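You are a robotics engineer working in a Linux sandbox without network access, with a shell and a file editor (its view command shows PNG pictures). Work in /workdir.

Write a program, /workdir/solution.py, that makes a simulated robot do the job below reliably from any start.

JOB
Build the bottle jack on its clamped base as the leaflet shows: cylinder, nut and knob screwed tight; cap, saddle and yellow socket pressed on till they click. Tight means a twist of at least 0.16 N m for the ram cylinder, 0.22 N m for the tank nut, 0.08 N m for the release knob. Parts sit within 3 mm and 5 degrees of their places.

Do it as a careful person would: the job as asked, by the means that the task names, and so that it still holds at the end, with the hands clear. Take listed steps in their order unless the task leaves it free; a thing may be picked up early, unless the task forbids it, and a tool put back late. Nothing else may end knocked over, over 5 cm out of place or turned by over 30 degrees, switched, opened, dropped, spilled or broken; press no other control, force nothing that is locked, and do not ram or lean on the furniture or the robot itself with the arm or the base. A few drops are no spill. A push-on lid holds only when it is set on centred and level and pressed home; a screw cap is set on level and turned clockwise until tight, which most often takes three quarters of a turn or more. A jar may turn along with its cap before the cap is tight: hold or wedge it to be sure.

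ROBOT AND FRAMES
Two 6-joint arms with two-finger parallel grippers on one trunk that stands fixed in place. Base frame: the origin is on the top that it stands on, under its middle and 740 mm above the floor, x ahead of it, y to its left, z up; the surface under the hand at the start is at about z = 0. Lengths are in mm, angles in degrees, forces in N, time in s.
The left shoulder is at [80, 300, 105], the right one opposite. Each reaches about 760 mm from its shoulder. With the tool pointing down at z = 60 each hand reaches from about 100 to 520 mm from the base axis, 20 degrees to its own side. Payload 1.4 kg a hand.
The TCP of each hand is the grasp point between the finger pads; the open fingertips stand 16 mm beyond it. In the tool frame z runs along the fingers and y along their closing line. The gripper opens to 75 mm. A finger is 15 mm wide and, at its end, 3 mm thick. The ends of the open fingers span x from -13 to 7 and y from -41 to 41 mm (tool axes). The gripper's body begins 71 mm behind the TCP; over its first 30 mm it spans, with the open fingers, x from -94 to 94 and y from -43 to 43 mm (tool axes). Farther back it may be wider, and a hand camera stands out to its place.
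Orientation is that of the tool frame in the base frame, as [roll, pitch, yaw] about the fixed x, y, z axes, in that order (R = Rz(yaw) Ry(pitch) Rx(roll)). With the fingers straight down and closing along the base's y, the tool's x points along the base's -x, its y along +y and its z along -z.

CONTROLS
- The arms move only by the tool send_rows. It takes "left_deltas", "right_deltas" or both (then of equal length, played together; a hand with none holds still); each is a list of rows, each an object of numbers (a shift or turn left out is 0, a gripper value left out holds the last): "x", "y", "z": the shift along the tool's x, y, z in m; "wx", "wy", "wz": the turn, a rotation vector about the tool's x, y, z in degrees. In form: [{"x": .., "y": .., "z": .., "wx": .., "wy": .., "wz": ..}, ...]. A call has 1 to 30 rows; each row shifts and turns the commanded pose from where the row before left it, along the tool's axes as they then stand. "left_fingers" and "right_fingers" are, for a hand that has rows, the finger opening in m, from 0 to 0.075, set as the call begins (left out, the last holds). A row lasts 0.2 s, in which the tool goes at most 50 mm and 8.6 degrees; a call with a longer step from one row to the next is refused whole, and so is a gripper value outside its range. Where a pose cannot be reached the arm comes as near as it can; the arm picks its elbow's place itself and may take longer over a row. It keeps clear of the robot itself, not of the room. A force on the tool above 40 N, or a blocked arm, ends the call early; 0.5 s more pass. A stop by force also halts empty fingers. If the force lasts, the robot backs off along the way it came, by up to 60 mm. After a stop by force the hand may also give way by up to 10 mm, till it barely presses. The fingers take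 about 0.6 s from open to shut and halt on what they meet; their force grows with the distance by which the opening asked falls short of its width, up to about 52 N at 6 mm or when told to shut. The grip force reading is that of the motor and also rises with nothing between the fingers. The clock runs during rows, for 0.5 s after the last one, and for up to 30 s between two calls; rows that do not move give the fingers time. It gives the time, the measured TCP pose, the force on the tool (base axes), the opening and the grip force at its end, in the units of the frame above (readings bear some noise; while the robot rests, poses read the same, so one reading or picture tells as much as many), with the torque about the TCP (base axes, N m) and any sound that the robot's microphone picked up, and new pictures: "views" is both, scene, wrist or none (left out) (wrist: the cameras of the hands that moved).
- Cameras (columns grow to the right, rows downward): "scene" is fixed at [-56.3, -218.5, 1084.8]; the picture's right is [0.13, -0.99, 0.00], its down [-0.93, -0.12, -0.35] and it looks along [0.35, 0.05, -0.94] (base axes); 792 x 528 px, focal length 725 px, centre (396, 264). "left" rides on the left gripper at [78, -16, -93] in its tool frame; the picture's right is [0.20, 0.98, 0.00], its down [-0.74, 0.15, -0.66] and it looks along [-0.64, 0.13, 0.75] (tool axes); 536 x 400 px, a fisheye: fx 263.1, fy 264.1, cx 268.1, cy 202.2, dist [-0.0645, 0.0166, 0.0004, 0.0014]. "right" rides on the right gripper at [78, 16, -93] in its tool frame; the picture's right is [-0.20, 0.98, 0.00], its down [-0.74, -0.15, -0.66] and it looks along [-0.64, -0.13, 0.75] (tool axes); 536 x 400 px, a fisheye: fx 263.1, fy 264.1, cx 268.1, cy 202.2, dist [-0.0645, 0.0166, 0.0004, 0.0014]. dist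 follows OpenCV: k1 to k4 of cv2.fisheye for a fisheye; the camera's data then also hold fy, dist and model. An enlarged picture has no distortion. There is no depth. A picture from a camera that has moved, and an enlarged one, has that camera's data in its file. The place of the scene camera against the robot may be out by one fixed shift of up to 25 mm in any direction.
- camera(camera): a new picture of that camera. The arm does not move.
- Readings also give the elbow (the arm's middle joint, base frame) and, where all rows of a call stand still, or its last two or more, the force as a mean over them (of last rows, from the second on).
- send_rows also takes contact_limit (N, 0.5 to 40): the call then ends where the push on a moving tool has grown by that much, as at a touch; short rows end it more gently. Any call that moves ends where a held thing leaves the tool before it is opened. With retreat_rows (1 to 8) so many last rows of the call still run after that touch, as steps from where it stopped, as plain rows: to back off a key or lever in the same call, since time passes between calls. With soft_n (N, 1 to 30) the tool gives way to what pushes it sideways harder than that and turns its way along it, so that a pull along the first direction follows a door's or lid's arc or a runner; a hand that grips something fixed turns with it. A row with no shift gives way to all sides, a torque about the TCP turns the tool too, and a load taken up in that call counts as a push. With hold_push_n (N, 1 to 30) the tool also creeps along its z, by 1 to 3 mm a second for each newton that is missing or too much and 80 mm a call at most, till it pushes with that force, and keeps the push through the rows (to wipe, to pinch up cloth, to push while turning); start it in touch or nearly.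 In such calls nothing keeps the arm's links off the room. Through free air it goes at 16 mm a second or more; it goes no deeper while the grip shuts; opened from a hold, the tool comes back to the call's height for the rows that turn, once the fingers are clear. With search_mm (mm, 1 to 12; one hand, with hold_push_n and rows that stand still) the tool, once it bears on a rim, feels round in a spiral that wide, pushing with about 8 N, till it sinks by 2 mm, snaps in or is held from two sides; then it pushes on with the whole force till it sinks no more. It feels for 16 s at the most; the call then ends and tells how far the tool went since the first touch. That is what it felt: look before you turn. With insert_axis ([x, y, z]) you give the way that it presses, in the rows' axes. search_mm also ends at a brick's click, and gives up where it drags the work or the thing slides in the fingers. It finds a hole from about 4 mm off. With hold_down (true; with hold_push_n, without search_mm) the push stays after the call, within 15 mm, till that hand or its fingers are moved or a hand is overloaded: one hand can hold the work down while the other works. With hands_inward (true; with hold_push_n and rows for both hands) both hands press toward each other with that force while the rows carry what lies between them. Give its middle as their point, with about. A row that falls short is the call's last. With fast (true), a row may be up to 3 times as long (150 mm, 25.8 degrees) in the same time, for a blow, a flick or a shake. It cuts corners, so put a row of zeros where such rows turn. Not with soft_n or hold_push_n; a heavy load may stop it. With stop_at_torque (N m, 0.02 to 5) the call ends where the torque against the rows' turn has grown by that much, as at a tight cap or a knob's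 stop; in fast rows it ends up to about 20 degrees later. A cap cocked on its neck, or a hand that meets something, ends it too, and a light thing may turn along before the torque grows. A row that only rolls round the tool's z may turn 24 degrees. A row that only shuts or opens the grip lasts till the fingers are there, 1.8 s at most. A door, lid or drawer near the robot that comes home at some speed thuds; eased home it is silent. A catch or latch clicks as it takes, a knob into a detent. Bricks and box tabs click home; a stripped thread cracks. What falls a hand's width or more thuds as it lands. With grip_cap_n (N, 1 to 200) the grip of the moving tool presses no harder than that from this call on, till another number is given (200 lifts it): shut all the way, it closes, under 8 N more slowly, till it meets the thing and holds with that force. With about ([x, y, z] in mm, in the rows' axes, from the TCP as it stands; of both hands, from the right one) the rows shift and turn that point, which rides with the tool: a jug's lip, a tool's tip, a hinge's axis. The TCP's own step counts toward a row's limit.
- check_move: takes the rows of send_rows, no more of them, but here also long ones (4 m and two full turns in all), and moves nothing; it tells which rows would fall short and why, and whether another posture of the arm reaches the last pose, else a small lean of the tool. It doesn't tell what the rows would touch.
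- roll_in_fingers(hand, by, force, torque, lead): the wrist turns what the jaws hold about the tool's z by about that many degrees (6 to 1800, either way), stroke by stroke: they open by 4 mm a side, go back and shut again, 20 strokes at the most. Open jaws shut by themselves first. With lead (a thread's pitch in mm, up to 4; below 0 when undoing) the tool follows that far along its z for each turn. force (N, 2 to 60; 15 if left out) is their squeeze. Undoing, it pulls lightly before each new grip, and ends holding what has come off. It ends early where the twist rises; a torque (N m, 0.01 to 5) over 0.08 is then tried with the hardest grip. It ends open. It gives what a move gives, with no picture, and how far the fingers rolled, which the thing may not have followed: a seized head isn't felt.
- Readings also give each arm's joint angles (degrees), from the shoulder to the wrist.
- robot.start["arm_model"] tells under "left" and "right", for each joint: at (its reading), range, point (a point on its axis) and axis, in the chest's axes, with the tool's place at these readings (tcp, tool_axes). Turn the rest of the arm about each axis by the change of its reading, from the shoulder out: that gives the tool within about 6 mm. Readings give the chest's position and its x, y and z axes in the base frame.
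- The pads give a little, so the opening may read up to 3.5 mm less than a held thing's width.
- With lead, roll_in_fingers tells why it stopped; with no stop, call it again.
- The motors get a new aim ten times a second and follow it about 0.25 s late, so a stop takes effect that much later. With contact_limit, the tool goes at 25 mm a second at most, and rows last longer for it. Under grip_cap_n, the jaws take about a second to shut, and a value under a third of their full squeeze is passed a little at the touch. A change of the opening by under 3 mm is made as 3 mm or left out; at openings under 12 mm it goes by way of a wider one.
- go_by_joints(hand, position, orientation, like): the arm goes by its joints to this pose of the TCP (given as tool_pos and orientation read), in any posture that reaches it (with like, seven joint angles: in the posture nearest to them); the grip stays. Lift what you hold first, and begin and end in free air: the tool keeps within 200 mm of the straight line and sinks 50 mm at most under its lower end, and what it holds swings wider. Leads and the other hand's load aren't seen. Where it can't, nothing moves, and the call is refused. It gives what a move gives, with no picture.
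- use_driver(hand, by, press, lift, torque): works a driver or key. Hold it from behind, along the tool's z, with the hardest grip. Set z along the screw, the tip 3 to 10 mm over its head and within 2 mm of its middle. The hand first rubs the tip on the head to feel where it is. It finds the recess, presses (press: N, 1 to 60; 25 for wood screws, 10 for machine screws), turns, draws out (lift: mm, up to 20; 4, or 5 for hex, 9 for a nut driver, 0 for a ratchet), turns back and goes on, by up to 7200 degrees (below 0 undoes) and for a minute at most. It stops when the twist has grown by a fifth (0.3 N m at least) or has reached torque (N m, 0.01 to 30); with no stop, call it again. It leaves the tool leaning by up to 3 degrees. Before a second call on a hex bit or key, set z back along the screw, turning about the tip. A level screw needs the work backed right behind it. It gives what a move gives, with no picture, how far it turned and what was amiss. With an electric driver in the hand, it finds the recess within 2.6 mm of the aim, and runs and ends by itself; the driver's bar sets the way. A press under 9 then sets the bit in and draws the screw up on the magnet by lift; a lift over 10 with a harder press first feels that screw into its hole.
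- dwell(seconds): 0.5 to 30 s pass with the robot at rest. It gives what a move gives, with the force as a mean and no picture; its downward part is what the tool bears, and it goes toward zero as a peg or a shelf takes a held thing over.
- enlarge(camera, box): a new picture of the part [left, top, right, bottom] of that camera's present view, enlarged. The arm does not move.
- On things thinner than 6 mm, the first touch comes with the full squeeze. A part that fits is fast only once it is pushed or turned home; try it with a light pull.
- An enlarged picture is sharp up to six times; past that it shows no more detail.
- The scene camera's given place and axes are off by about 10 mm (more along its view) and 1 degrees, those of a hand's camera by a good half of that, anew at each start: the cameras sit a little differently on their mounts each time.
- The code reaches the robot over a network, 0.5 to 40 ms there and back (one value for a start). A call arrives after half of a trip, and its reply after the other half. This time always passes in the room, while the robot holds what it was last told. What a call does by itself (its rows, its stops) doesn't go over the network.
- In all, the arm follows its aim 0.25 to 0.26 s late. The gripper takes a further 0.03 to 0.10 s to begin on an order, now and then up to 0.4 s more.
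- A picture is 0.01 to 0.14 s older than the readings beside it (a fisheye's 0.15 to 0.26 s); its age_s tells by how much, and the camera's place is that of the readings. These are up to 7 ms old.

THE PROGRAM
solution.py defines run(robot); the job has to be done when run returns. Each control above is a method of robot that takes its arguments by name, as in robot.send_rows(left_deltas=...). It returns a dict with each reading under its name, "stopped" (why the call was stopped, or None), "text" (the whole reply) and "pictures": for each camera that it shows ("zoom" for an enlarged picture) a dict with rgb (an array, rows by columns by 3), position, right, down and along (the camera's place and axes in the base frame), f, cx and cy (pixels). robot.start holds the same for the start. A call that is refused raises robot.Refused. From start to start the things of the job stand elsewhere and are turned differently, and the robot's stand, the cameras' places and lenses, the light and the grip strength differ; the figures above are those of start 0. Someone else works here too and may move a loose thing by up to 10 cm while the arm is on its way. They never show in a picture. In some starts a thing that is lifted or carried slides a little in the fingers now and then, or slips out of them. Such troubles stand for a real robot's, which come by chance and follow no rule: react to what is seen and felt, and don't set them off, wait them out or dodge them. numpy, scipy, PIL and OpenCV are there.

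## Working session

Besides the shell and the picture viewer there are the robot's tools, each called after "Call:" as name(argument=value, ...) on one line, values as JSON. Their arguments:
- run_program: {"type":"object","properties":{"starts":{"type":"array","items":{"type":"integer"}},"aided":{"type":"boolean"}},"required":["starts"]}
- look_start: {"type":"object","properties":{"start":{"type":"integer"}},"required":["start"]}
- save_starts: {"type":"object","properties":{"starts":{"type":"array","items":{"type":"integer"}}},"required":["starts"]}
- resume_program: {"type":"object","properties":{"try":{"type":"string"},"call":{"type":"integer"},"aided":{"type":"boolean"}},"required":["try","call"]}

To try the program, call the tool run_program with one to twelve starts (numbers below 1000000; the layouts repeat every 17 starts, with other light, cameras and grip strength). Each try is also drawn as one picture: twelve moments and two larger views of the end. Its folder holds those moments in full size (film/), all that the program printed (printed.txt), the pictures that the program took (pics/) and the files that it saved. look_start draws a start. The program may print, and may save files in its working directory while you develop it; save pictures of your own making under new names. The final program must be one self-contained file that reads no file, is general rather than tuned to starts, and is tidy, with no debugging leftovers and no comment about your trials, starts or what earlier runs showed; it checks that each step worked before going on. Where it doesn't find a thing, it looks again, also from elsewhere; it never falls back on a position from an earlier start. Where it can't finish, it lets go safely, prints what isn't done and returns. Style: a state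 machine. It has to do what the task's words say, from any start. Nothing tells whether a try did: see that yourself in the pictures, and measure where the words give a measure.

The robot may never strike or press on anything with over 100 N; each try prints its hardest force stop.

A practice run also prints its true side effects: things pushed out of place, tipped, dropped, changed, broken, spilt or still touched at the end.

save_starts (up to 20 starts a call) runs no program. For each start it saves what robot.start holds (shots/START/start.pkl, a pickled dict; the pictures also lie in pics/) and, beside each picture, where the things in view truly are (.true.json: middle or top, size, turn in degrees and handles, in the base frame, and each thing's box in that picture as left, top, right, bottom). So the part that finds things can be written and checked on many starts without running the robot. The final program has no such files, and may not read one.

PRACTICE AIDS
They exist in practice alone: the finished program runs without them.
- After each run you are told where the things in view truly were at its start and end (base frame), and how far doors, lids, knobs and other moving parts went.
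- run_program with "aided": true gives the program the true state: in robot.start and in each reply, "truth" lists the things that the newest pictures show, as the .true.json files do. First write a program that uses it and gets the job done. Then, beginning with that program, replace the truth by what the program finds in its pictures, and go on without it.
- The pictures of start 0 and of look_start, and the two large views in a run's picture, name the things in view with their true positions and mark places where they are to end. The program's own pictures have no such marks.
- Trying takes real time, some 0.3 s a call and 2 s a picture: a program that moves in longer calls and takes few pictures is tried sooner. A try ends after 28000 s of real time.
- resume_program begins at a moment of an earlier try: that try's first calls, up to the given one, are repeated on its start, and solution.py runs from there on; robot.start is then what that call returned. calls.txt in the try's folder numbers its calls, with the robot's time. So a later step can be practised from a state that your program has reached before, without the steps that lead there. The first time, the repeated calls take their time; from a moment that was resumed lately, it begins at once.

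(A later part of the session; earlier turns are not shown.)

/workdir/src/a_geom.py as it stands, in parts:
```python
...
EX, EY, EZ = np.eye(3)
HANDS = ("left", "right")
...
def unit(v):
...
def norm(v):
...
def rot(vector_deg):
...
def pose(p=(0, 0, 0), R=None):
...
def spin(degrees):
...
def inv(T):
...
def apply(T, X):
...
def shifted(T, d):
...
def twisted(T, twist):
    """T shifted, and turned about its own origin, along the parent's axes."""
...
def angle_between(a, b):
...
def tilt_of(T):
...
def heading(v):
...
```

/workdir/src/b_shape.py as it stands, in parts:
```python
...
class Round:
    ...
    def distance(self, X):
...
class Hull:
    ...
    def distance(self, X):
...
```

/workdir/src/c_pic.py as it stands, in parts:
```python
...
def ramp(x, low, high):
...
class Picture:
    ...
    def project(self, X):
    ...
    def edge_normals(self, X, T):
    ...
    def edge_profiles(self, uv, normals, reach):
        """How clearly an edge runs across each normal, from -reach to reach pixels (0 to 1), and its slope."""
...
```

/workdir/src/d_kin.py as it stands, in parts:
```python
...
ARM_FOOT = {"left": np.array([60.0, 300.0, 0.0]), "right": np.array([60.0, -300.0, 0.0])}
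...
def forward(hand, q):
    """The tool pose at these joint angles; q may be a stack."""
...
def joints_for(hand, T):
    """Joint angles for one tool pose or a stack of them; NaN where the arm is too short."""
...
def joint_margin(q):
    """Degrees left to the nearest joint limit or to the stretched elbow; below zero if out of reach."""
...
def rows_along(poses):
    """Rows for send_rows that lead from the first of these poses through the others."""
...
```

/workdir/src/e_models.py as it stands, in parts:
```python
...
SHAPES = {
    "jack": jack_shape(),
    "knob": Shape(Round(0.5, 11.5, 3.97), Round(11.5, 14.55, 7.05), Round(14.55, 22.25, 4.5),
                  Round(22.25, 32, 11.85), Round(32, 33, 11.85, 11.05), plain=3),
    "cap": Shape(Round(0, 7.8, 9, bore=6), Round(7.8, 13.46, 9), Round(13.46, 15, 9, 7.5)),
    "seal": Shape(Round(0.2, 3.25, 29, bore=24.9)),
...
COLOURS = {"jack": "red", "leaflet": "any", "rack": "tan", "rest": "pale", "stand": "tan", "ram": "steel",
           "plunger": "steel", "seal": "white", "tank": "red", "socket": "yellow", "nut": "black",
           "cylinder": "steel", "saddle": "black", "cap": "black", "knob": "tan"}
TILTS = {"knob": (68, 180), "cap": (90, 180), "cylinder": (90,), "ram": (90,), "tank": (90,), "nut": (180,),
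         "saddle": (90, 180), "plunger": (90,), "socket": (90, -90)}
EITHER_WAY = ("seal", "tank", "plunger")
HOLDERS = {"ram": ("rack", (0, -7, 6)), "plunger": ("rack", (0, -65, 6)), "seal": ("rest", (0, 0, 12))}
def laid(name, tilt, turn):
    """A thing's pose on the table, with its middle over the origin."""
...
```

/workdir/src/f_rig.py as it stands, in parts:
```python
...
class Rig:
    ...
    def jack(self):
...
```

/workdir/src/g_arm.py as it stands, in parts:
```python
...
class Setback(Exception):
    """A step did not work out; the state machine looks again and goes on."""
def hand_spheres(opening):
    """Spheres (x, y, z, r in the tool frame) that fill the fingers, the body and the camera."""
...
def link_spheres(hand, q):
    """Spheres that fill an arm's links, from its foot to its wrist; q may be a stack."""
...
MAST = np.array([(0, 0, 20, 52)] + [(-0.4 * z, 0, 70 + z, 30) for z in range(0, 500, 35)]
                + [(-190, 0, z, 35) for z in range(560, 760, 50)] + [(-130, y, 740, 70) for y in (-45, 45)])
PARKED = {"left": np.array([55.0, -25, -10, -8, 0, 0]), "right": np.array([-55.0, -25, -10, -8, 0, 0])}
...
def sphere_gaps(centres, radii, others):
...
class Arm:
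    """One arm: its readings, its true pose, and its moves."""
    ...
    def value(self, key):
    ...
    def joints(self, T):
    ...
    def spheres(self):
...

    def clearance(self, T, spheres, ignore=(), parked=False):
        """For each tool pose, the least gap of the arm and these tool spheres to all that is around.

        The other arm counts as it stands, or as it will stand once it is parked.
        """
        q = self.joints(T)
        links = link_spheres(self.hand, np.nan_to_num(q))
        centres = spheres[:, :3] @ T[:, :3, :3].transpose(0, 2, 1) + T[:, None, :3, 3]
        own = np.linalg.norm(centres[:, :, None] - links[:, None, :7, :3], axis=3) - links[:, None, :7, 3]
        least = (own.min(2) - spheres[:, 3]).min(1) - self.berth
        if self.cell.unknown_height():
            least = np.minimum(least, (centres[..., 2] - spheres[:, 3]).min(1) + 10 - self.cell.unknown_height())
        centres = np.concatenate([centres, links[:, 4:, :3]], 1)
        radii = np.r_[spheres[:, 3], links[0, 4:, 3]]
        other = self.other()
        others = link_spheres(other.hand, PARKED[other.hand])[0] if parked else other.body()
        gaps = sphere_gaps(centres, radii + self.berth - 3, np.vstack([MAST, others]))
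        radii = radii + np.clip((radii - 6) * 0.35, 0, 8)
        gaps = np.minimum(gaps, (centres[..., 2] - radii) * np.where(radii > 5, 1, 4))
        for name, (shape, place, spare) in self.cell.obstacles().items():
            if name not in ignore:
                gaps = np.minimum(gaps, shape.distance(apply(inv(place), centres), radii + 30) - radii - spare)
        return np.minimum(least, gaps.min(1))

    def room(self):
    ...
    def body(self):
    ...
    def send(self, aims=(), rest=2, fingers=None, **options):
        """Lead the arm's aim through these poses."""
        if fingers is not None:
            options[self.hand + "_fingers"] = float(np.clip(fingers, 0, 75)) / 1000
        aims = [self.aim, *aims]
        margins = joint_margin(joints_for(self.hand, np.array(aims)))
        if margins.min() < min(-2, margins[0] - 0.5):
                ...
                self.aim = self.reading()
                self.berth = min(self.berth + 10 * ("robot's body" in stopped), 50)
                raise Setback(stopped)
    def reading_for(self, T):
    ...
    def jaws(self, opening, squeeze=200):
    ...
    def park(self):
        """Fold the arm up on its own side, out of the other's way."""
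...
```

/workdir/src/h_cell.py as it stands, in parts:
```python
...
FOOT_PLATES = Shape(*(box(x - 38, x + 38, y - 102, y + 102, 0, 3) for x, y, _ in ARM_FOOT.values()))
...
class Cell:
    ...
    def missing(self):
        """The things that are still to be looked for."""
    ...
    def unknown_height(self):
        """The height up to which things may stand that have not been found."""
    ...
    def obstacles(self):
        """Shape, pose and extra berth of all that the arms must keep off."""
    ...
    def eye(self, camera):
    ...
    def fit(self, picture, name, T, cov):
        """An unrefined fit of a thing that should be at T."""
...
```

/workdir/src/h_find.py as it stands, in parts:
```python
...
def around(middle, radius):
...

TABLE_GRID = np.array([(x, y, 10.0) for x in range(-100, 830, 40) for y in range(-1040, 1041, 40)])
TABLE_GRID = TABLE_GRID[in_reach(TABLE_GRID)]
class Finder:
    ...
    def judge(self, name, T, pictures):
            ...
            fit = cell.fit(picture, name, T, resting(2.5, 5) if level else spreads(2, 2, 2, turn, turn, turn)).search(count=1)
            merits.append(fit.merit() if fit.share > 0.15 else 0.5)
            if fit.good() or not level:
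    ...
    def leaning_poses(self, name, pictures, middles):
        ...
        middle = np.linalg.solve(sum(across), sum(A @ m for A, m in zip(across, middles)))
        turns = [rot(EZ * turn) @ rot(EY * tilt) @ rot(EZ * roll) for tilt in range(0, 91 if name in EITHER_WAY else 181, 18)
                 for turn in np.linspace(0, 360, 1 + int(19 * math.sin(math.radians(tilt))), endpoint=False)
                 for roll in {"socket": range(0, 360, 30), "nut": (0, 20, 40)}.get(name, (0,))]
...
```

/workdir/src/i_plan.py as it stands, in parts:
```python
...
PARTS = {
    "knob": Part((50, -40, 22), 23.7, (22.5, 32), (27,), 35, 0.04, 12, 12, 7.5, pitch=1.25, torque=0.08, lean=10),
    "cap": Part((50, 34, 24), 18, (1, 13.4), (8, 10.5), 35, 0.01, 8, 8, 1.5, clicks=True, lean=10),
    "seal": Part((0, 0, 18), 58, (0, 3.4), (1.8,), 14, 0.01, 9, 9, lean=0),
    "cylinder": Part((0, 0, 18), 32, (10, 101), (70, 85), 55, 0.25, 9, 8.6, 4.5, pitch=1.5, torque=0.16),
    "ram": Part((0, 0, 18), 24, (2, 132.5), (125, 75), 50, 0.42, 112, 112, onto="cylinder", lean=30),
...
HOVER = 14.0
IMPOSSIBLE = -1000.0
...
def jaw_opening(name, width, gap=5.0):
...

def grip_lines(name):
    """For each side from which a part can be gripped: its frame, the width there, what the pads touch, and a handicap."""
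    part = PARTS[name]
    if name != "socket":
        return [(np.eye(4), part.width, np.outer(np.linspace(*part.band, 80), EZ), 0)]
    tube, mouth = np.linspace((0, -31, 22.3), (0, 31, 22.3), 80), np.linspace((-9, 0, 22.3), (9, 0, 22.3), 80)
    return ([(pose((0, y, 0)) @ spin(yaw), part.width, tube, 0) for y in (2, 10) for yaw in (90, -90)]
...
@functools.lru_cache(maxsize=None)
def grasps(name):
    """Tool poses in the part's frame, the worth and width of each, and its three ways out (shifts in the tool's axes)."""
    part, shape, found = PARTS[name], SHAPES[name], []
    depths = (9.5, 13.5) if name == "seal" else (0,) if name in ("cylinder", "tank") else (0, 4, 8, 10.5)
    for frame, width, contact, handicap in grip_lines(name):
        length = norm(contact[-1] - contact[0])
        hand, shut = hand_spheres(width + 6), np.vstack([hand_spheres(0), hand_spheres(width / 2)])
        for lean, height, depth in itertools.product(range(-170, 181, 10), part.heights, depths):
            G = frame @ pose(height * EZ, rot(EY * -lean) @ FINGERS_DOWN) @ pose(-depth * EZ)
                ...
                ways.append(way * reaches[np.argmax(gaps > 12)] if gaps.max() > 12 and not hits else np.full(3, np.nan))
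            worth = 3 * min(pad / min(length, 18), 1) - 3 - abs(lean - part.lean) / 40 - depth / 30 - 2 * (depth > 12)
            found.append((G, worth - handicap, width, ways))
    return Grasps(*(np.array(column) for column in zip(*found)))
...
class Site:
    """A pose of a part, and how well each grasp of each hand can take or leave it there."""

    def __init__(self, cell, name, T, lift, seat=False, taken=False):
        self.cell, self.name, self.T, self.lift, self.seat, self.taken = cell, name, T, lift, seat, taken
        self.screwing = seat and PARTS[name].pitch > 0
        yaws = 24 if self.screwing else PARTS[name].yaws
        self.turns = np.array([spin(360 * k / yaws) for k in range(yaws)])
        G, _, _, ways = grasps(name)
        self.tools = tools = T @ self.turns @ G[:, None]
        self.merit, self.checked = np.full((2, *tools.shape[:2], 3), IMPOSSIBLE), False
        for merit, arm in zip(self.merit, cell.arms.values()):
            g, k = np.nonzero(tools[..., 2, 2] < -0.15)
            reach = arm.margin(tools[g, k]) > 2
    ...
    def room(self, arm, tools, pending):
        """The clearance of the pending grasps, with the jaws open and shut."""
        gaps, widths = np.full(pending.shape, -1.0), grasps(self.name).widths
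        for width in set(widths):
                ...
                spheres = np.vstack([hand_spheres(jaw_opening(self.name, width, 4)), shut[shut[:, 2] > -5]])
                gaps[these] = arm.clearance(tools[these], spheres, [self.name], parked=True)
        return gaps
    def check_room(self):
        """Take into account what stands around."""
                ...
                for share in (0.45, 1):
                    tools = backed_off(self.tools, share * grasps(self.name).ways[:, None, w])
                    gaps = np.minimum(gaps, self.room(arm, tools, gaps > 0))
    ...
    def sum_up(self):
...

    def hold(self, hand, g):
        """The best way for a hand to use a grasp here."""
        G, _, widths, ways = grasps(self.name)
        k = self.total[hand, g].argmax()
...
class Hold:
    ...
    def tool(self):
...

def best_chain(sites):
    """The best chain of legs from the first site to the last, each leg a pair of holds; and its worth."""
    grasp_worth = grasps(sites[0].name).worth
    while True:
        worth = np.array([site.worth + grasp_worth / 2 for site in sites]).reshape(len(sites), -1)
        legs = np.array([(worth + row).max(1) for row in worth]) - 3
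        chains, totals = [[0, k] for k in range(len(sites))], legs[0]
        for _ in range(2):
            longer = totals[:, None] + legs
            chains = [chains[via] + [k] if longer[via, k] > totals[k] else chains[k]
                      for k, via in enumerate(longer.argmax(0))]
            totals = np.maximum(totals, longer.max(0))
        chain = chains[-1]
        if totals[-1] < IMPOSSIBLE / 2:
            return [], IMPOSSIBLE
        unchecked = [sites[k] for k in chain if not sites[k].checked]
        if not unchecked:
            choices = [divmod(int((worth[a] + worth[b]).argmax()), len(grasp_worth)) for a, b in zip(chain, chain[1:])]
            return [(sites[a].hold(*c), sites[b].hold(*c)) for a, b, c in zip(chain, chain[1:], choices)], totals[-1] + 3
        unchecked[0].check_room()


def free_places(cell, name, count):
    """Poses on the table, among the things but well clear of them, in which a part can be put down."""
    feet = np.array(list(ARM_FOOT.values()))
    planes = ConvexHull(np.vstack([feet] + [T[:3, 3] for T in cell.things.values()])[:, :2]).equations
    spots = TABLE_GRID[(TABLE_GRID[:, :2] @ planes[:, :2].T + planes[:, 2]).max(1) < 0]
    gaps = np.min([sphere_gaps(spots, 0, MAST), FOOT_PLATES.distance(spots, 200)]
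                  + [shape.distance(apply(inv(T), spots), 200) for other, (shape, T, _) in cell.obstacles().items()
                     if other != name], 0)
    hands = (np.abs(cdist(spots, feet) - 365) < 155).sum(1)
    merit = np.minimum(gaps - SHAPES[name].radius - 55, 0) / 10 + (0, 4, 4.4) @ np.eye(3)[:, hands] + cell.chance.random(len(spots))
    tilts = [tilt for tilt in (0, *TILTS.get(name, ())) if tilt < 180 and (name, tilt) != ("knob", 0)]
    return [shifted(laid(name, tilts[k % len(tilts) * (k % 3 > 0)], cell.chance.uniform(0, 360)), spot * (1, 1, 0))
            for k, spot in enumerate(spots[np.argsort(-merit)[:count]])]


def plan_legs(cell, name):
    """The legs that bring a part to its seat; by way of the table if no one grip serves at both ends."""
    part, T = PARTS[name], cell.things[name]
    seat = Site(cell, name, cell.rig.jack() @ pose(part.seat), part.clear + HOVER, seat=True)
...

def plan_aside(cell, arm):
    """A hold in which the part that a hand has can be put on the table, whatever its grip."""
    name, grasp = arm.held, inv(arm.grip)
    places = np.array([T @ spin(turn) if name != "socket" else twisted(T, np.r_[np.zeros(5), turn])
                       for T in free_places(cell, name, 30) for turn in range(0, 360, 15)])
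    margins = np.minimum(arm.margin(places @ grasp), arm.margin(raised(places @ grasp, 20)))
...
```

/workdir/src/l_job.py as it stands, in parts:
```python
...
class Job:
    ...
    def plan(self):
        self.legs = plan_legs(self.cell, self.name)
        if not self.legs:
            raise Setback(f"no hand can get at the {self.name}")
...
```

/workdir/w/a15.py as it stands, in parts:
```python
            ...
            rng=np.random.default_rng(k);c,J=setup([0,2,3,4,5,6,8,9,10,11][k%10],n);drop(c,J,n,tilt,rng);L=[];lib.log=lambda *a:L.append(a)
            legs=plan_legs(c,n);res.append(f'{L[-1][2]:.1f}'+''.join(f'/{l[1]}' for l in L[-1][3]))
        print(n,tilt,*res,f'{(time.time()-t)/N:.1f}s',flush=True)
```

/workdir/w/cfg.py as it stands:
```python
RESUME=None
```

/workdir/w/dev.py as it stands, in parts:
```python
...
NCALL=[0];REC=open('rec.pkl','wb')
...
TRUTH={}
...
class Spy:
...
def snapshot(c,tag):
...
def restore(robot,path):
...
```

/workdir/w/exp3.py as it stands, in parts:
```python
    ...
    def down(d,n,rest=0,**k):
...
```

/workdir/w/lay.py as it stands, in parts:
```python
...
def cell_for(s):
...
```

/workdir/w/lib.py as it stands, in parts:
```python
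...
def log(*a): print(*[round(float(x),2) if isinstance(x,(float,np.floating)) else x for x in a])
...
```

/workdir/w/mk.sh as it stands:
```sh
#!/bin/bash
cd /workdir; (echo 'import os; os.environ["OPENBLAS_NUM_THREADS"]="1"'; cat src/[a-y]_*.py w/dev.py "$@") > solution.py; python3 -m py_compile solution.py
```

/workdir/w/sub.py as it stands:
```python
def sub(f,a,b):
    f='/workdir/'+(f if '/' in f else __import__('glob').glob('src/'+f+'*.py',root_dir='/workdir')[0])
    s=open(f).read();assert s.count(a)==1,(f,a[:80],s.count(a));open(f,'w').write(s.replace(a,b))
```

View /workdir/w/t.png

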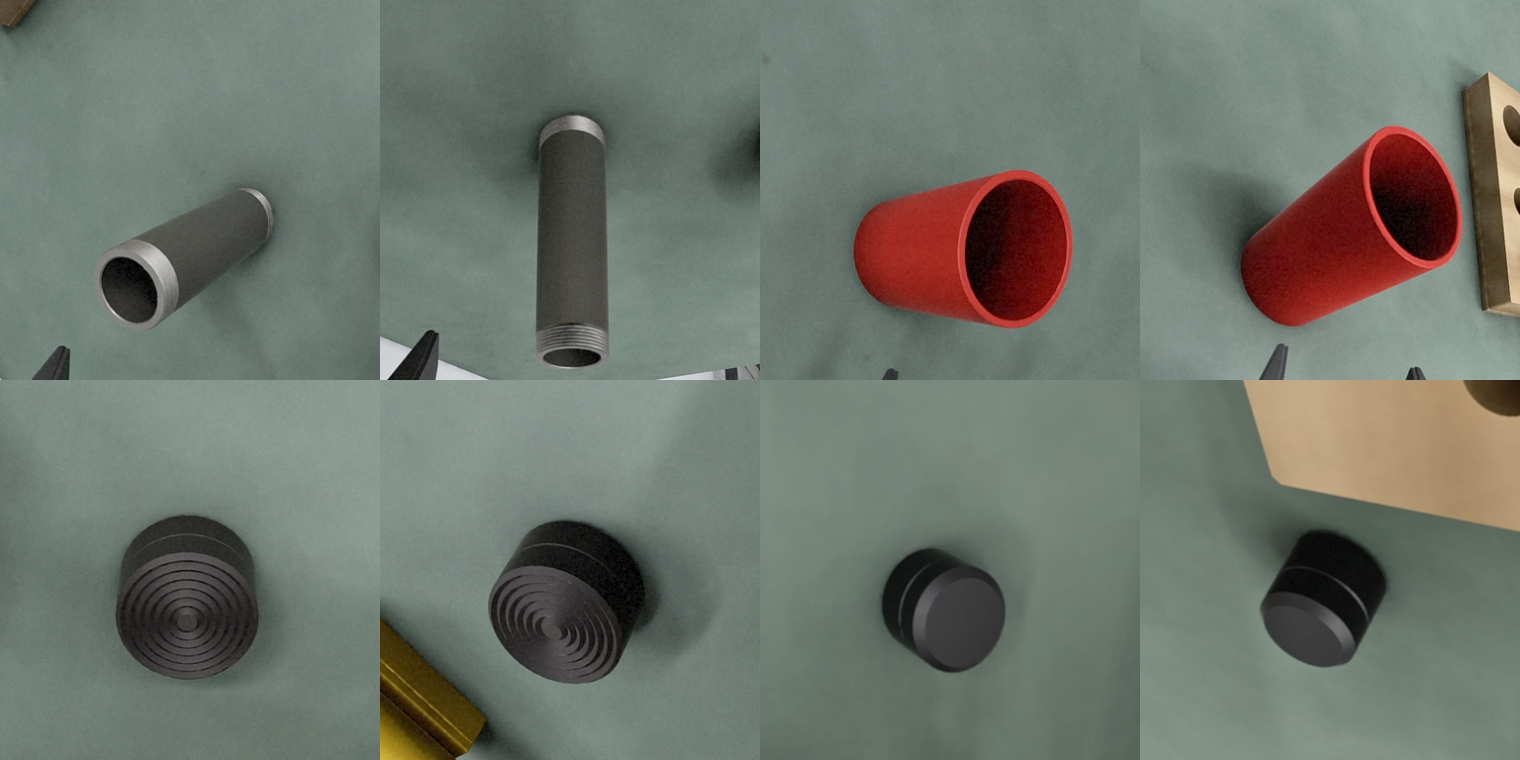

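```bash
cd /workdir && cp -r src /tmp/src_029 && cd w && python3 - <<'E'
from sub import sub
# --- models
sub('e_m','''"tank": (90,), "nut": (180,),
         "saddle": (90, 180), "plunger": (90,), "socket": (90, -90)}
''','''"tank": (90,), "nut": (115, 180),
         "saddle": (90, 180), "plunger": (90,), "socket": (90, -90)}
# Tilts at which a part can be put down, and those at which it then comes to rest.
SETTLES = {"knob": {100: 68}, "cap": {20: 0, 105: 90}, "saddle": {25: 0, 102: 90}, "nut": {32: 0, 95: 115},
           "socket": {14: 0, -14: 0}}
BLIND_BORES = {"cap": 6.0, "saddle": 7.3}
''')
sub('e_m','rot(EZ * turn) @ rot(EY * tilt)\n','rot(EZ * turn) @ rot(EY * tilt) @ rot(EZ * 30 * (name == "nut"))\n')
# --- finder
sub('h_f','''TABLE_GRID = np.array([(x''','''def right_way_round(name, fit):
    """How clearly the fit of a cup-shaped part shows the bore in its foot, or none in its top."""
    if name not in BLIND_BORES:
        return 0.0
    picture, (radius, _, height), bore = fit.picture, fit.shape.high, BLIND_BORES[name]
    facing = unit(inv(fit.T)[:3, 3] - fit.shape.middle)[2]
    spokes = np.array([spin(angle)[:3, 0] for angle in range(0, 360, 8)])
    reach, rims = math.ceil((radius - bore) / 8 * fit.extent / fit.shape.radius), []
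    for r in (bore, (bore + radius) / 2):
        X = apply(fit.T, r * spokes + height * (facing > 0) * EZ)
        normals = picture.edge_normals(X, np.cross(EZ, spokes) @ fit.T[:3, :3].T)
        rims.append(picture.edge_profiles(picture.project(X), normals, reach)[0].max(1).mean())
    return (0.2 - rims[0] + rims[1]) * np.sign(facing) * ramp(abs(facing), 0.2, 0.55) * ramp(fit.score, 0.35, 0.55)


TABLE_GRID = np.array([(x''')
sub('h_f','merits.append(fit.merit() if fit.share','merits.append(fit.merit() + 0.3 * right_way_round(name, fit) if fit.share')
# --- arm
sub('g_a','''    def clearance(self, T, spheres, ignore=(), parked=False):
        """For each tool pose, the least gap of the arm and these tool spheres to all that is around.

        The other arm counts as it stands, or as it will stand once it is parked.
        """
        q = self.joints(T)
        links = link_spheres(self.hand, np.nan_to_num(q))
        centres = spheres[:, :3] @ T[:, :3, :3].transpose(0, 2, 1) + T[:, None, :3, 3]
        own = np.linalg.norm(centres[:, :, None] - links[:, None, :7, :3], axis=3) - links[:, None, :7, 3]
        least = (own.min(2) - spheres[:, 3]).min(1) - self.berth
        if self.cell.unknown_height():
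            least = np.minimum(least, (centres[..., 2] - spheres[:, 3]).min(1) + 10 - self.cell.unknown_height())
        centres = np.concatenate([centres, links[:, 4:, :3]], 1)
        radii = np.r_[spheres[:, 3], links[0, 4:, 3]]
        other = self.other()
        others = link_spheres(other.hand, PARKED[other.hand])[0] if parked else other.body()
        gaps = sphere_gaps(centres, radii + self.berth - 3, np.vstack([MAST, others]))
        radii = radii + np.clip((radii - 6) * 0.35, 0, 8)
        gaps = np.minimum(gaps, (centres[..., 2] - radii) * np.where(radii > 5, 1, 4))
        for name, (shape, place, spare) in self.cell.obstacles().items():
            if name not in ignore:
                gaps = np.minimum(gaps, shape.distance(apply(inv(place), centres), radii + 30) - radii - spare)
        return np.minimum(least, gaps.min(1))
''','''    def gaps(self, T, spheres, ignore=(), parked=False):
        """For each tool pose, the least gap of the arm and these tool spheres to the robot itself, and to all else.

        The other arm counts as it stands, or as it will stand once it is parked.
        """
        links, other = link_spheres(self.hand, np.nan_to_num(self.joints(T))), self.other()
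        hand = spheres[:, :3] @ T[:, :3, :3].transpose(0, 2, 1) + T[:, None, :3, 3]
        centres, radii = np.concatenate([hand, links[:, 4:, :3]], 1), np.r_[spheres[:, 3], links[0, 4:, 3]]
        own = np.linalg.norm(hand[:, :, None] - links[:, None, :7, :3], axis=3) - links[:, None, :7, 3]
        others = np.vstack([MAST, link_spheres(other.hand, PARKED[other.hand])[0] if parked else other.body()])
        to_robot = np.minimum((own.min(2) - spheres[:, 3]).min(1), sphere_gaps(centres, radii - 3, others).min(1))
        radii = radii + np.clip((radii - 6) * 0.35, 0, 8)
        gaps = (centres[..., 2] - radii) * np.where(radii > 5, 1, 4)
        for name, (shape, place, spare) in self.cell.obstacles().items():
            if name not in ignore:
                gaps = np.minimum(gaps, shape.distance(apply(inv(place), centres), radii + 30) - radii - spare)
        if self.cell.unknown_height():
            gaps = np.c_[gaps, hand[..., 2] - spheres[:, 3] + 10 - self.cell.unknown_height()]
        return to_robot, gaps.min(1)

    def clearance(self, T, spheres):
        to_robot, to_things = self.gaps(T, spheres)
        return np.minimum(to_robot - self.berth, to_things)

    def is_allowed(self, T, opening):
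        """Whether the robot, which keeps clear of itself, lets the hand go to a true pose with this opening."""
        if self.gaps(T[None], hand_spheres(opening), parked=True)[0][0] > self.berth + 8:
            return True
        self.other().park()
        if abs(self.value("gripper_width") - opening) > 3:
            self.jaws(opening)
        inward = unit(min((foot - T[:3, 3] * (1, 1, 0) for foot in ARM_FOOT.values()), key=norm))
        goal = joints_for(self.hand, self.reading_for(shifted(T, inward * (self.berth - 5) / 5)))
        if joint_margin(goal) < 0:
            return False
        high = np.r_[goal[0], PARKED[self.hand][1:]]
        way = forward(self.hand, np.vstack([np.linspace(self.q, high, 9)[1:], np.linspace(high, goal, 13)[1:]]))
        text = self.cell.robot.check_move(**{self.hand + "_deltas": rows_along([self.aim, *way])})["text"]
        log("allowed?", goal, text[:200])  # dev
        return f"{len(way)} (row" not in text
''')
sub('g_a','''10 * ("robot's body" in stopped)''','''10 * ("would meet" in stopped)''')
# --- planner
sub('i_p','''def grip_lines(name):
    """For each side from which a part can be gripped: its frame, the width there, what the pads touch, and a handicap."""
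    part = PARTS[name]
    if name != "socket":
        return [(np.eye(4), part.width, np.outer(np.linspace(*part.band, 80), EZ), 0)]
''','''def grip_lines(name, makeshift):
    """For each side from which a part can be gripped: its frame, the width there, what the pads touch, and a handicap."""
    part = PARTS[name]
    if name != "socket":
        flange = [(pose(-13 * EZ) @ spin(30), 56, np.linspace(0.3 * EZ, 9.6 * EZ, 80), 2)] * (makeshift and name == "nut")
        return [(np.eye(4), part.width, np.outer(np.linspace(*part.band, 80), EZ), 0)] + flange
''')
sub('i_p','''def grasps(name):
    """Tool poses in the part's frame, the worth and width of each, and its three ways out (shifts in the tool's axes)."""
    part, shape, found = PARTS[name], SHAPES[name], []
    depths = (9.5, 13.5) if name == "seal" else (0,) if name in ("cylinder", "tank") else (0, 4, 8, 10.5)
    for frame, width, contact, handicap in grip_lines(name):''','''def grasps(name, makeshift):
    """Tool poses in the part's frame, the worth and width of each, and its three ways out (shifts in the tool's axes).

    The makeshift set is finer and has grips with the very fingertips, for parts that lie awkwardly.
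    """
    part, shape, found = PARTS[name], SHAPES[name], []
    depths = (9.5, 13.5) if name == "seal" else (0,) if name in ("cylinder", "tank") else (0, 4, 8, 10.5)
    if makeshift:
        depths = {"seal": (9.5, 13.5, 14.4), "cylinder": (0, 6), "tank": (0, 6), "plunger": (4, 10.5, 12, 13.4)}.get(name, (2, 7, 10.5, 12.5))
    for frame, width, contact, handicap in grip_lines(name, makeshift):''')
sub('i_p','range(-170, 181, 10)','range(-170, 186, 5 if makeshift else 10)')
sub('i_p','- 2 * (depth > 12)\n','- 2 * (depth > 12 and name == "seal")\n')
sub('i_p','''    def __init__(self, cell, name, T, lift, seat=False, taken=False):
        self.cell, self.name, self.T, self.lift, self.seat, self.taken = cell, name, T, lift, seat, taken
''','''    def __init__(self, cell, name, grips, T, lift, seat=False, taken=False):
        self.cell, self.name, self.grips, self.T, self.lift, self.seat, self.taken = cell, name, grips, T, lift, seat, taken
        self.rest = self       # where the part is once it has been let go here
''')
sub('i_p','''        G, _, _, ways = grasps(name)
        self.tools = tools = T @ self.turns @ G[:, None]
''','''        G, _, widths, ways = grips
        self.tools = tools = T @ self.turns @ G[:, None]
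        hand = hand_spheres(widths.min())
        low = (tools[..., 2, :] @ np.c_[hand[:, :3], np.ones(len(hand))].T - hand[:, 3]).min(2)
        steep = (tools[..., 2, 2] < (-0.68 if seat and PARTS[name].clicks else -0.15)) & (low > -2 * (name == "seal"))
''')
sub('i_p','np.nonzero(tools[..., 2, 2] < -0.15)','np.nonzero(steep)')
sub('i_p','''        """The clearance of the pending grasps, with the jaws open and shut."""
        gaps, widths = np.full(pending.shape, -1.0), grasps(self.name).widths''','''        """The clearance of the pending grasps, with the jaws open and shut; a little of it is left within the robot's berth."""
        gaps, widths = np.full(pending.shape, -1.0), self.grips.widths''')
sub('i_p','''                gaps[these] = arm.clearance(tools[these], spheres, [self.name], parked=True)''','''                to_robot, to_things = arm.gaps(tools[these], spheres, [self.name], parked=True)
                gaps[these] = np.minimum(np.maximum(to_robot - arm.berth, (to_robot + 5) / 20), to_things)''')
sub('i_p','share * grasps(self.name).ways','share * self.grips.ways')
sub('i_p','''    def hold(self, hand, g):
        """The best way for a hand to use a grasp here."""
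        G, _, widths, ways = grasps(self.name)''','''    def rule_out(self, hold):
        alike = (np.abs(self.tools - hold.tool())[..., :3, :] < (0.01, 0.01, 0.01, 2)).all((2, 3))
        self.merit[HANDS.index(hold.arm.hand), alike] = IMPOSSIBLE
        self.sum_up()

    def hold(self, hand, g):
        """The best way for a hand to use a grasp here."""
        G, _, widths, ways = self.grips''')
s=open('../src/i_plan.py').read()
a,b=s.index('def best_chain'),s.index('def plan_aside')
s=s[:a]+'''def best_chain(sites):
    """The best chain of legs from the first site to the last, each leg a pair of holds; and its worth."""
    grasp_worth = sites[0].grips.worth
    while True:
        taking = np.array([site.rest.worth + grasp_worth for site in sites]).reshape(len(sites), -1)
        leaving = np.array([site.worth - (site.rest is not site) for site in sites]).reshape(len(sites), -1)
        legs = np.array([(leaving + row).max(1) for row in taking]) - 3
        chains, totals = [[0, k] for k in range(len(sites))], legs[0]
        for _ in range(2):
            longer = totals[:, None] + legs
            chains = [chains[via] + [k] if longer[via, k] > totals[k] else chains[k]
                      for k, via in enumerate(longer.argmax(0))]
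            totals = np.maximum(totals, longer.max(0))
        if totals[-1] < IMPOSSIBLE / 2:
            return [], IMPOSSIBLE
        pairs = list(zip(chains[-1], chains[-1][1:]))
        unchecked = [site for a, b in pairs for site in (sites[a].rest, sites[b]) if not site.checked]
        if unchecked:
            unchecked[0].check_room()
            continue
        choices = [divmod(int((taking[a] + leaving[b]).argmax()), len(grasp_worth)) for a, b in pairs]
        holds = [(sites[a].rest.hold(*choice), sites[b].hold(*choice)) for (a, b), choice in zip(pairs, choices)]
        first = holds[0][0]
        if first.arm.is_allowed(first.tool(), jaw_opening(sites[0].name, first.width, 8)):
            return holds, totals[-1] + 3
        sites[0].rule_out(first)


def free_spots(cell, name, count):
    """Points on the table, among the things but well clear of them, at which a part can be put down."""
    feet = np.array(list(ARM_FOOT.values()))
    planes = ConvexHull(np.vstack([feet] + [T[:3, 3] for T in cell.things.values()])[:, :2]).equations
    spots = TABLE_GRID[(TABLE_GRID[:, :2] @ planes[:, :2].T + planes[:, 2]).max(1) < 0]
    gaps = np.min([sphere_gaps(spots, 0, MAST), FOOT_PLATES.distance(spots, 200)]
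                  + [shape.distance(apply(inv(T), spots), 200) for other, (shape, T, _) in cell.obstacles().items()
                     if other != name], 0)
    hands = (np.abs(cdist(spots, feet) - 365) < 155).sum(1)
    merit = np.minimum(gaps - SHAPES[name].radius - 55, 0) / 10 + (0, 4, 4.4) @ np.eye(3)[:, hands] + cell.chance.random(len(spots))
    return spots[np.argsort(-merit)[:count]] * (1, 1, 0)


def steady_tilts(name):
    return [tilt for tilt in (0, *TILTS.get(name, ())) if tilt < 180 and (name, tilt) != ("knob", 0)]


def spare_sites(cell, name, makeshift):
    """Sites on the table at which a part can be put down and taken anew."""
    ways = [(tilt, tilt) for tilt in steady_tilts(name)[:None if makeshift else 1]] + [*SETTLES.get(name, {}).items()] * makeshift
    for k, spot in enumerate(free_spots(cell, name, 15)):
        tilts, turn = ways[k % len(ways)], cell.chance.uniform(0, 360)
        site, *rest = (Site(cell, name, grasps(name, makeshift), shifted(laid(name, tilt, turn), spot), 15)
                       for tilt in dict.fromkeys(tilts))
        site.rest = rest[0] if rest else site
        yield site


def plan_legs(cell, name, makeshift):
    """The legs that bring a part to its seat, by way of the table if no one grip serves at both ends; and their worth."""
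    part, T, grips = PARTS[name], cell.things[name], grasps(name, makeshift)
    seat = Site(cell, name, grips, cell.rig.jack() @ pose(part.seat), part.clear + HOVER, seat=True)
    off = (inv(seat.T) @ T)[:3, 3]
    lift = 28 if name in ("ram", "plunger") else 15
    if norm(off[:2]) < 5 and off[2] < part.clear:
        lift = seat.lift - off[2]
        if part.pitch and off[2] < part.stop + 1:
            return best_chain([Site(cell, name, grips, T, 0, seat=True, taken=True)] * 2)
    flip = pose(2 * SHAPES[name].middle, rot(EY * 180))
    sources = [Site(cell, name, grips, U, lift) for U in [T] + [T @ flip] * (name in EITHER_WAY and tilt_of(T) > 45)]
    spares = []
    while True:
        legs, worth = max((best_chain([source, *spares, seat]) for source in sources), key=lambda plan: plan[1])
        log("PLAN", name, worth, [(a.arm.hand, round(angle_between(a.grasp[:3, 2], -EZ)), a.grasp[2, 3].round(), b.part[:3, 3].round().tolist(), round(tilt_of(b.part)), b.sweep) for a, b in legs], makeshift)  # dev
        stuck = all(source.worth.max() == IMPOSSIBLE for source in sources)
        if stuck or len(spares) >= 45 + 45 * makeshift or worth > -7 - len(spares) / 3:
            return legs, worth
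        spares += spare_sites(cell, name, makeshift)


'''+s[b:]
open('../src/i_plan.py','w').write(s)
sub('i_p','''    places = np.array([T @ spin(turn) if name != "socket" else twisted(T, np.r_[np.zeros(5), turn])
                       for T in free_places(cell, name, 30) for turn in range(0, 360, 15)])''','''    level = 90 - heading(grasp[:3, 1])
    rolls = (0,) if name == "socket" else (level, level + 180)
    places = np.array([shifted(laid(name, tilt, turn), spot) @ spin(roll) for spot in free_spots(cell, name, 12)
                       for tilt in (*steady_tilts(name), *SETTLES.get(name, ())) for turn in range(0, 360, 30) for roll in rolls])''')
sub('l_j','''        self.legs = plan_legs(self.cell, self.name)
''','''        self.legs, worth = plan_legs(self.cell, self.name, makeshift=False)
        if worth < -10:
            self.legs, _ = max((self.legs, worth), plan_legs(self.cell, self.name, makeshift=True), key=lambda plan: plan[1])
''')
E
cat >> lay.py <<'E'
import lib
def plan2(c,n):
    legs,w=plan_legs(c,n,False)
    if w<-10: legs,w=max((legs,w),plan_legs(c,n,True),key=lambda p:p[1])
    return legs,w
def _allowed(s,T,o): return s.gaps(T[None],hand_spheres(o),parked=True)[0][0]>8
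Arm.is_allowed=_allowed
def brief(legs,w): return f'{w:.1f}'+''.join(f'/{a.arm.hand[0]}{angle_between(a.grasp[:3,2],-EZ):.0f}'+(f'>{tilt_of(b.part):.0f}' if k<len(legs)-1 else '') for k,(a,b) in enumerate(legs))
E
cat > a4.py <<'E'
from lay import *
lib.log=lambda *a:None
for s in map(int,sys.argv[1:]):
    c=cell_for(s);c.absent=set(COLOURS);o=[]
    J=c.things['jack']=c.things['stand']@pose((-236,-56,0));c.rig.x[:3]=J[0,3],J[1,3],heading(J[:3,0])
    for n,p in PARTS.items():
        if n in c.things: o.append(n[:3]+brief(*plan2(c,n)))
        c.things[n]=J@pose(p.seat)
    print(s,*o)
E
python3 - <<'E'
s=open('/workdir/w/a15.py').read()
a=s.index('legs=plan_legs(c,n)');b=s.index('\n',a)
open('/workdir/w/a15.py','w').write(s[:a]+'res.append(brief(*plan2(c,n)))'+s[b:])
E
(timeout 550 python3 a15.py 5 knob cap seal cylinder ram > p1.txt 2>&1 & timeout 550 python3 a15.py 5 plunger socket saddle nut > p2.txt 2>&1; wait); cat p1.txt p2.txt
```

```text
knob 68 -2.8/r40 -2.7/r40 -5.9/r40 -9.1/r90>68/r50 -9.9/l100>68/l50 2.3s
knob 180 -15.5/l135>100/r40 -15.7/r135>100/r50 -21.3/r135>100/r35 -15.6/l135>100/l40 -15.6/l135>100/l45 10.0s
cap 90 -11.8/r50>20/r0 -13.2/r65>20/r10 -10.5/r60>20/r10 -15.2/l90>105/l45 -14.2/r100>90/l45 13.4s
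cap 180 -22.2/r135>105/r60>20/r0 -21.8/l150>105/r45>20/r5 -16.9/r150>105/l45 -20.7/r135>105/l45 -22.5/l150>105/r45>20/r10 20.4s
seal 0 -6.4/r0 -4.5/r0 -4.5/r0 -4.4/l0 -4.7/r0 0.5s
cylinder 90 -7.1/l60>0/l20 -9.5/l85>90/l65 -7.7/l50>0/r20 -6.6/l75 -7.9/r50>0/l20 6.1s
ram 90 -7.2/l70>0/r40 -7.8/l70>0/r30 -8.8/l70>0/r40 -9.2/l60>0/l30 -8.2/r60>0/r40 18.2s
plunger 90 -3.8/l65 -4.3/l70 -4.1/r65 -6.0/l65 -6.1/l70 2.7s
socket 90 -1000.0 -18.1/r90>90/l60>14/r10 -11.0/r55>14/r10 -18.3/l90>90/l60>14/l10 -19.0/r115>90/l60>14/r10 5.5s
socket -90 -21.2/l80>90/l60>14/r10 -13.1/r65>14/r10 -11.5/r65>14/r5 -12.4/l60>14/l10 -10.2/r60>14/r10 2.7s
saddle 90 -4.6/r45 -9.2/r60>25/r20 -11.2/r65>90/r45 -9.8/r70>25/l20 -5.0/l45 3.7s
saddle 180 -15.2/r150>102/l45 -15.6/l135>102/r45 -1000.0 -16.2/r150>102/l45 -15.6/l150>102/r45 5.8s
nut 115 -12.7/r65>32/l40 -8.6/r80 -16.1/l95>115/l80 -16.8/l115>115/l80 -8.4/r80 4.7s
nut 180 -19.4/l145>115/r80 -18.0/l150>115/r80 -19.1/l140>115/l80 -19.3/l135>115/l80 -19.1/r145>115/r80 6.9s
```

```bash
cd /workdir/w && python3 - <<'E'
from sub import sub
sub('i_p','''            for tried in cell.tried:''','''            strain += seat * 9 * np.maximum(tools[g, k, 2, 2] + 0.7, 0)
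            for tried in cell.tried:''')
E
cat > exp9.py <<'E'
def run(robot):
    robot=Spy(robot)
    try:
        if RESUME:
            c=restore(robot,RESUME);job=Job(robot);job.cell=job.finder.cell=c;state=job.next_part
        else:
            job=Job(robot);c=job.cell;state=job.wake
        rng=np.random.default_rng(int(abs(sum(robot.start['left_tool_pos']))*10));todo={n for n in DROPS if rng.random()<CHANCE};log('WILLDROP',todo)
        follow,send=Arm.follow,Arm.send
        def dropping(arm,path):
            if arm.held not in todo: return follow(arm,path)
            todo.discard(arm.held);got=[]
            arm.send=lambda aims:got.extend(aims);arm.forget_lag=lambda s:0;follow(arm,path);del arm.send,arm.forget_lag
            k=int(rng.integers(1,max(2,min(9,len(got)-2))));send(arm,got[:k],0);log('DROP',arm.held,(arm.tool()@arm.grip)[:3,3])
            try: send(arm,got[k:k+2],1,fingers=arm.width+12)
            finally: arm.jaws(0,30)
            raise Setback('dropped')
        Arm.follow=dropping
        plan,finish=job.plan,job.finish
        def plan2():
            t=TRUTH.get(job.name);T=c.things[job.name]
            if t: log('TRUE',job.name,t['call'],t['centre'],t['tilt'],'believed',apply(T,SHAPES[job.name].middle).round(),round(tilt_of(T)))
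            if tilt_of(T)>5 or job.starts[job.name]>1: snapshot(c,f'{job.name}{NCALL[0]}')
            return plan()
        def finish2():
            n=job.name;finish()
            if n:
                log('GAVEUP',n);c.built+=[n]+{'cylinder':['ram','nut','saddle'],'ram':['nut','saddle']}.get(n,[]);c.absent|=set(c.missing());return job.next_part
        job.plan,job.finish=plan2,finish2
        job.run(state);log('END',c.built)
    except Exception:
        import traceback;log(traceback.format_exc());print('CRASH')
E
printf 'RESUME=None\nDROPS=list(PARTS);CHANCE=0.8\n' > cfg.py; cd ..; w/mk.sh w/cfg.py w/exp9.py; cd w; (python3 a4.py 0 1 2 3 4 5 6 7 8 > p1.txt 2>&1 & python3 a4.py 9 10 11 12 13 14 15 16 > p2.txt 2>&1; wait); cat p1.txt p2.txt | grep '>\|1000\|Err'; cat sum; df -h /workdir | tail -1; rm -f basefit.pkl base0.pkl fing.pkl
```

```text
10 kno-1.2/l10 cap-5.0/l30 sea-2.6/l0 cyl-0.5/l20 ram-1.6/l30 tan-1.0/l30 nut-9.6/l30>0/l30 sad-3.0/l20 plu-1.7/l20 soc-1.5/l10
11 kno-1.1/r10 cap-3.8/r0 sea-2.7/r0 cyl-0.5/r20 ram-1.8/l40 tan-1.0/r40 nut-2.9/l40 sad-3.0/r20 plu-1.9/r30 soc-6.3/l20>0/r10
15 kno-1.8/r0 cap-4.6/r10 sea-3.0/r0 cyl-1.0/l30 ram-1.8/l40 tan-1.0/l30 nut-11.3/l30>0/l40 sad-3.0/l20 plu-1.7/l20 soc-2.2/l30
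16 kno-1.2/r10 cap-3.7/r0 sea-2.6/r0 cyl-1.0/r20 ram-1.6/r30 tan-1.0/r40 nut-2.8/r30 sad-3.0/r20 plu-1.7/r20 soc-7.3/r30>0/r10
#!/bin/bash
for d in /workdir/runs/$1*; do echo "== $(basename $d) $(tail -1 $d/log.txt | cut -c1-24)"; /workdir/w/lg $(basename $d)/ | sed 's/np.float64//g; s/np.int64//g' | grep -E "${2:-SETBACK|gone|Error|CHECK}" | cut -c1-${3:-150}; done
/dev/vda        252G  6.9G   75G   9% /
```

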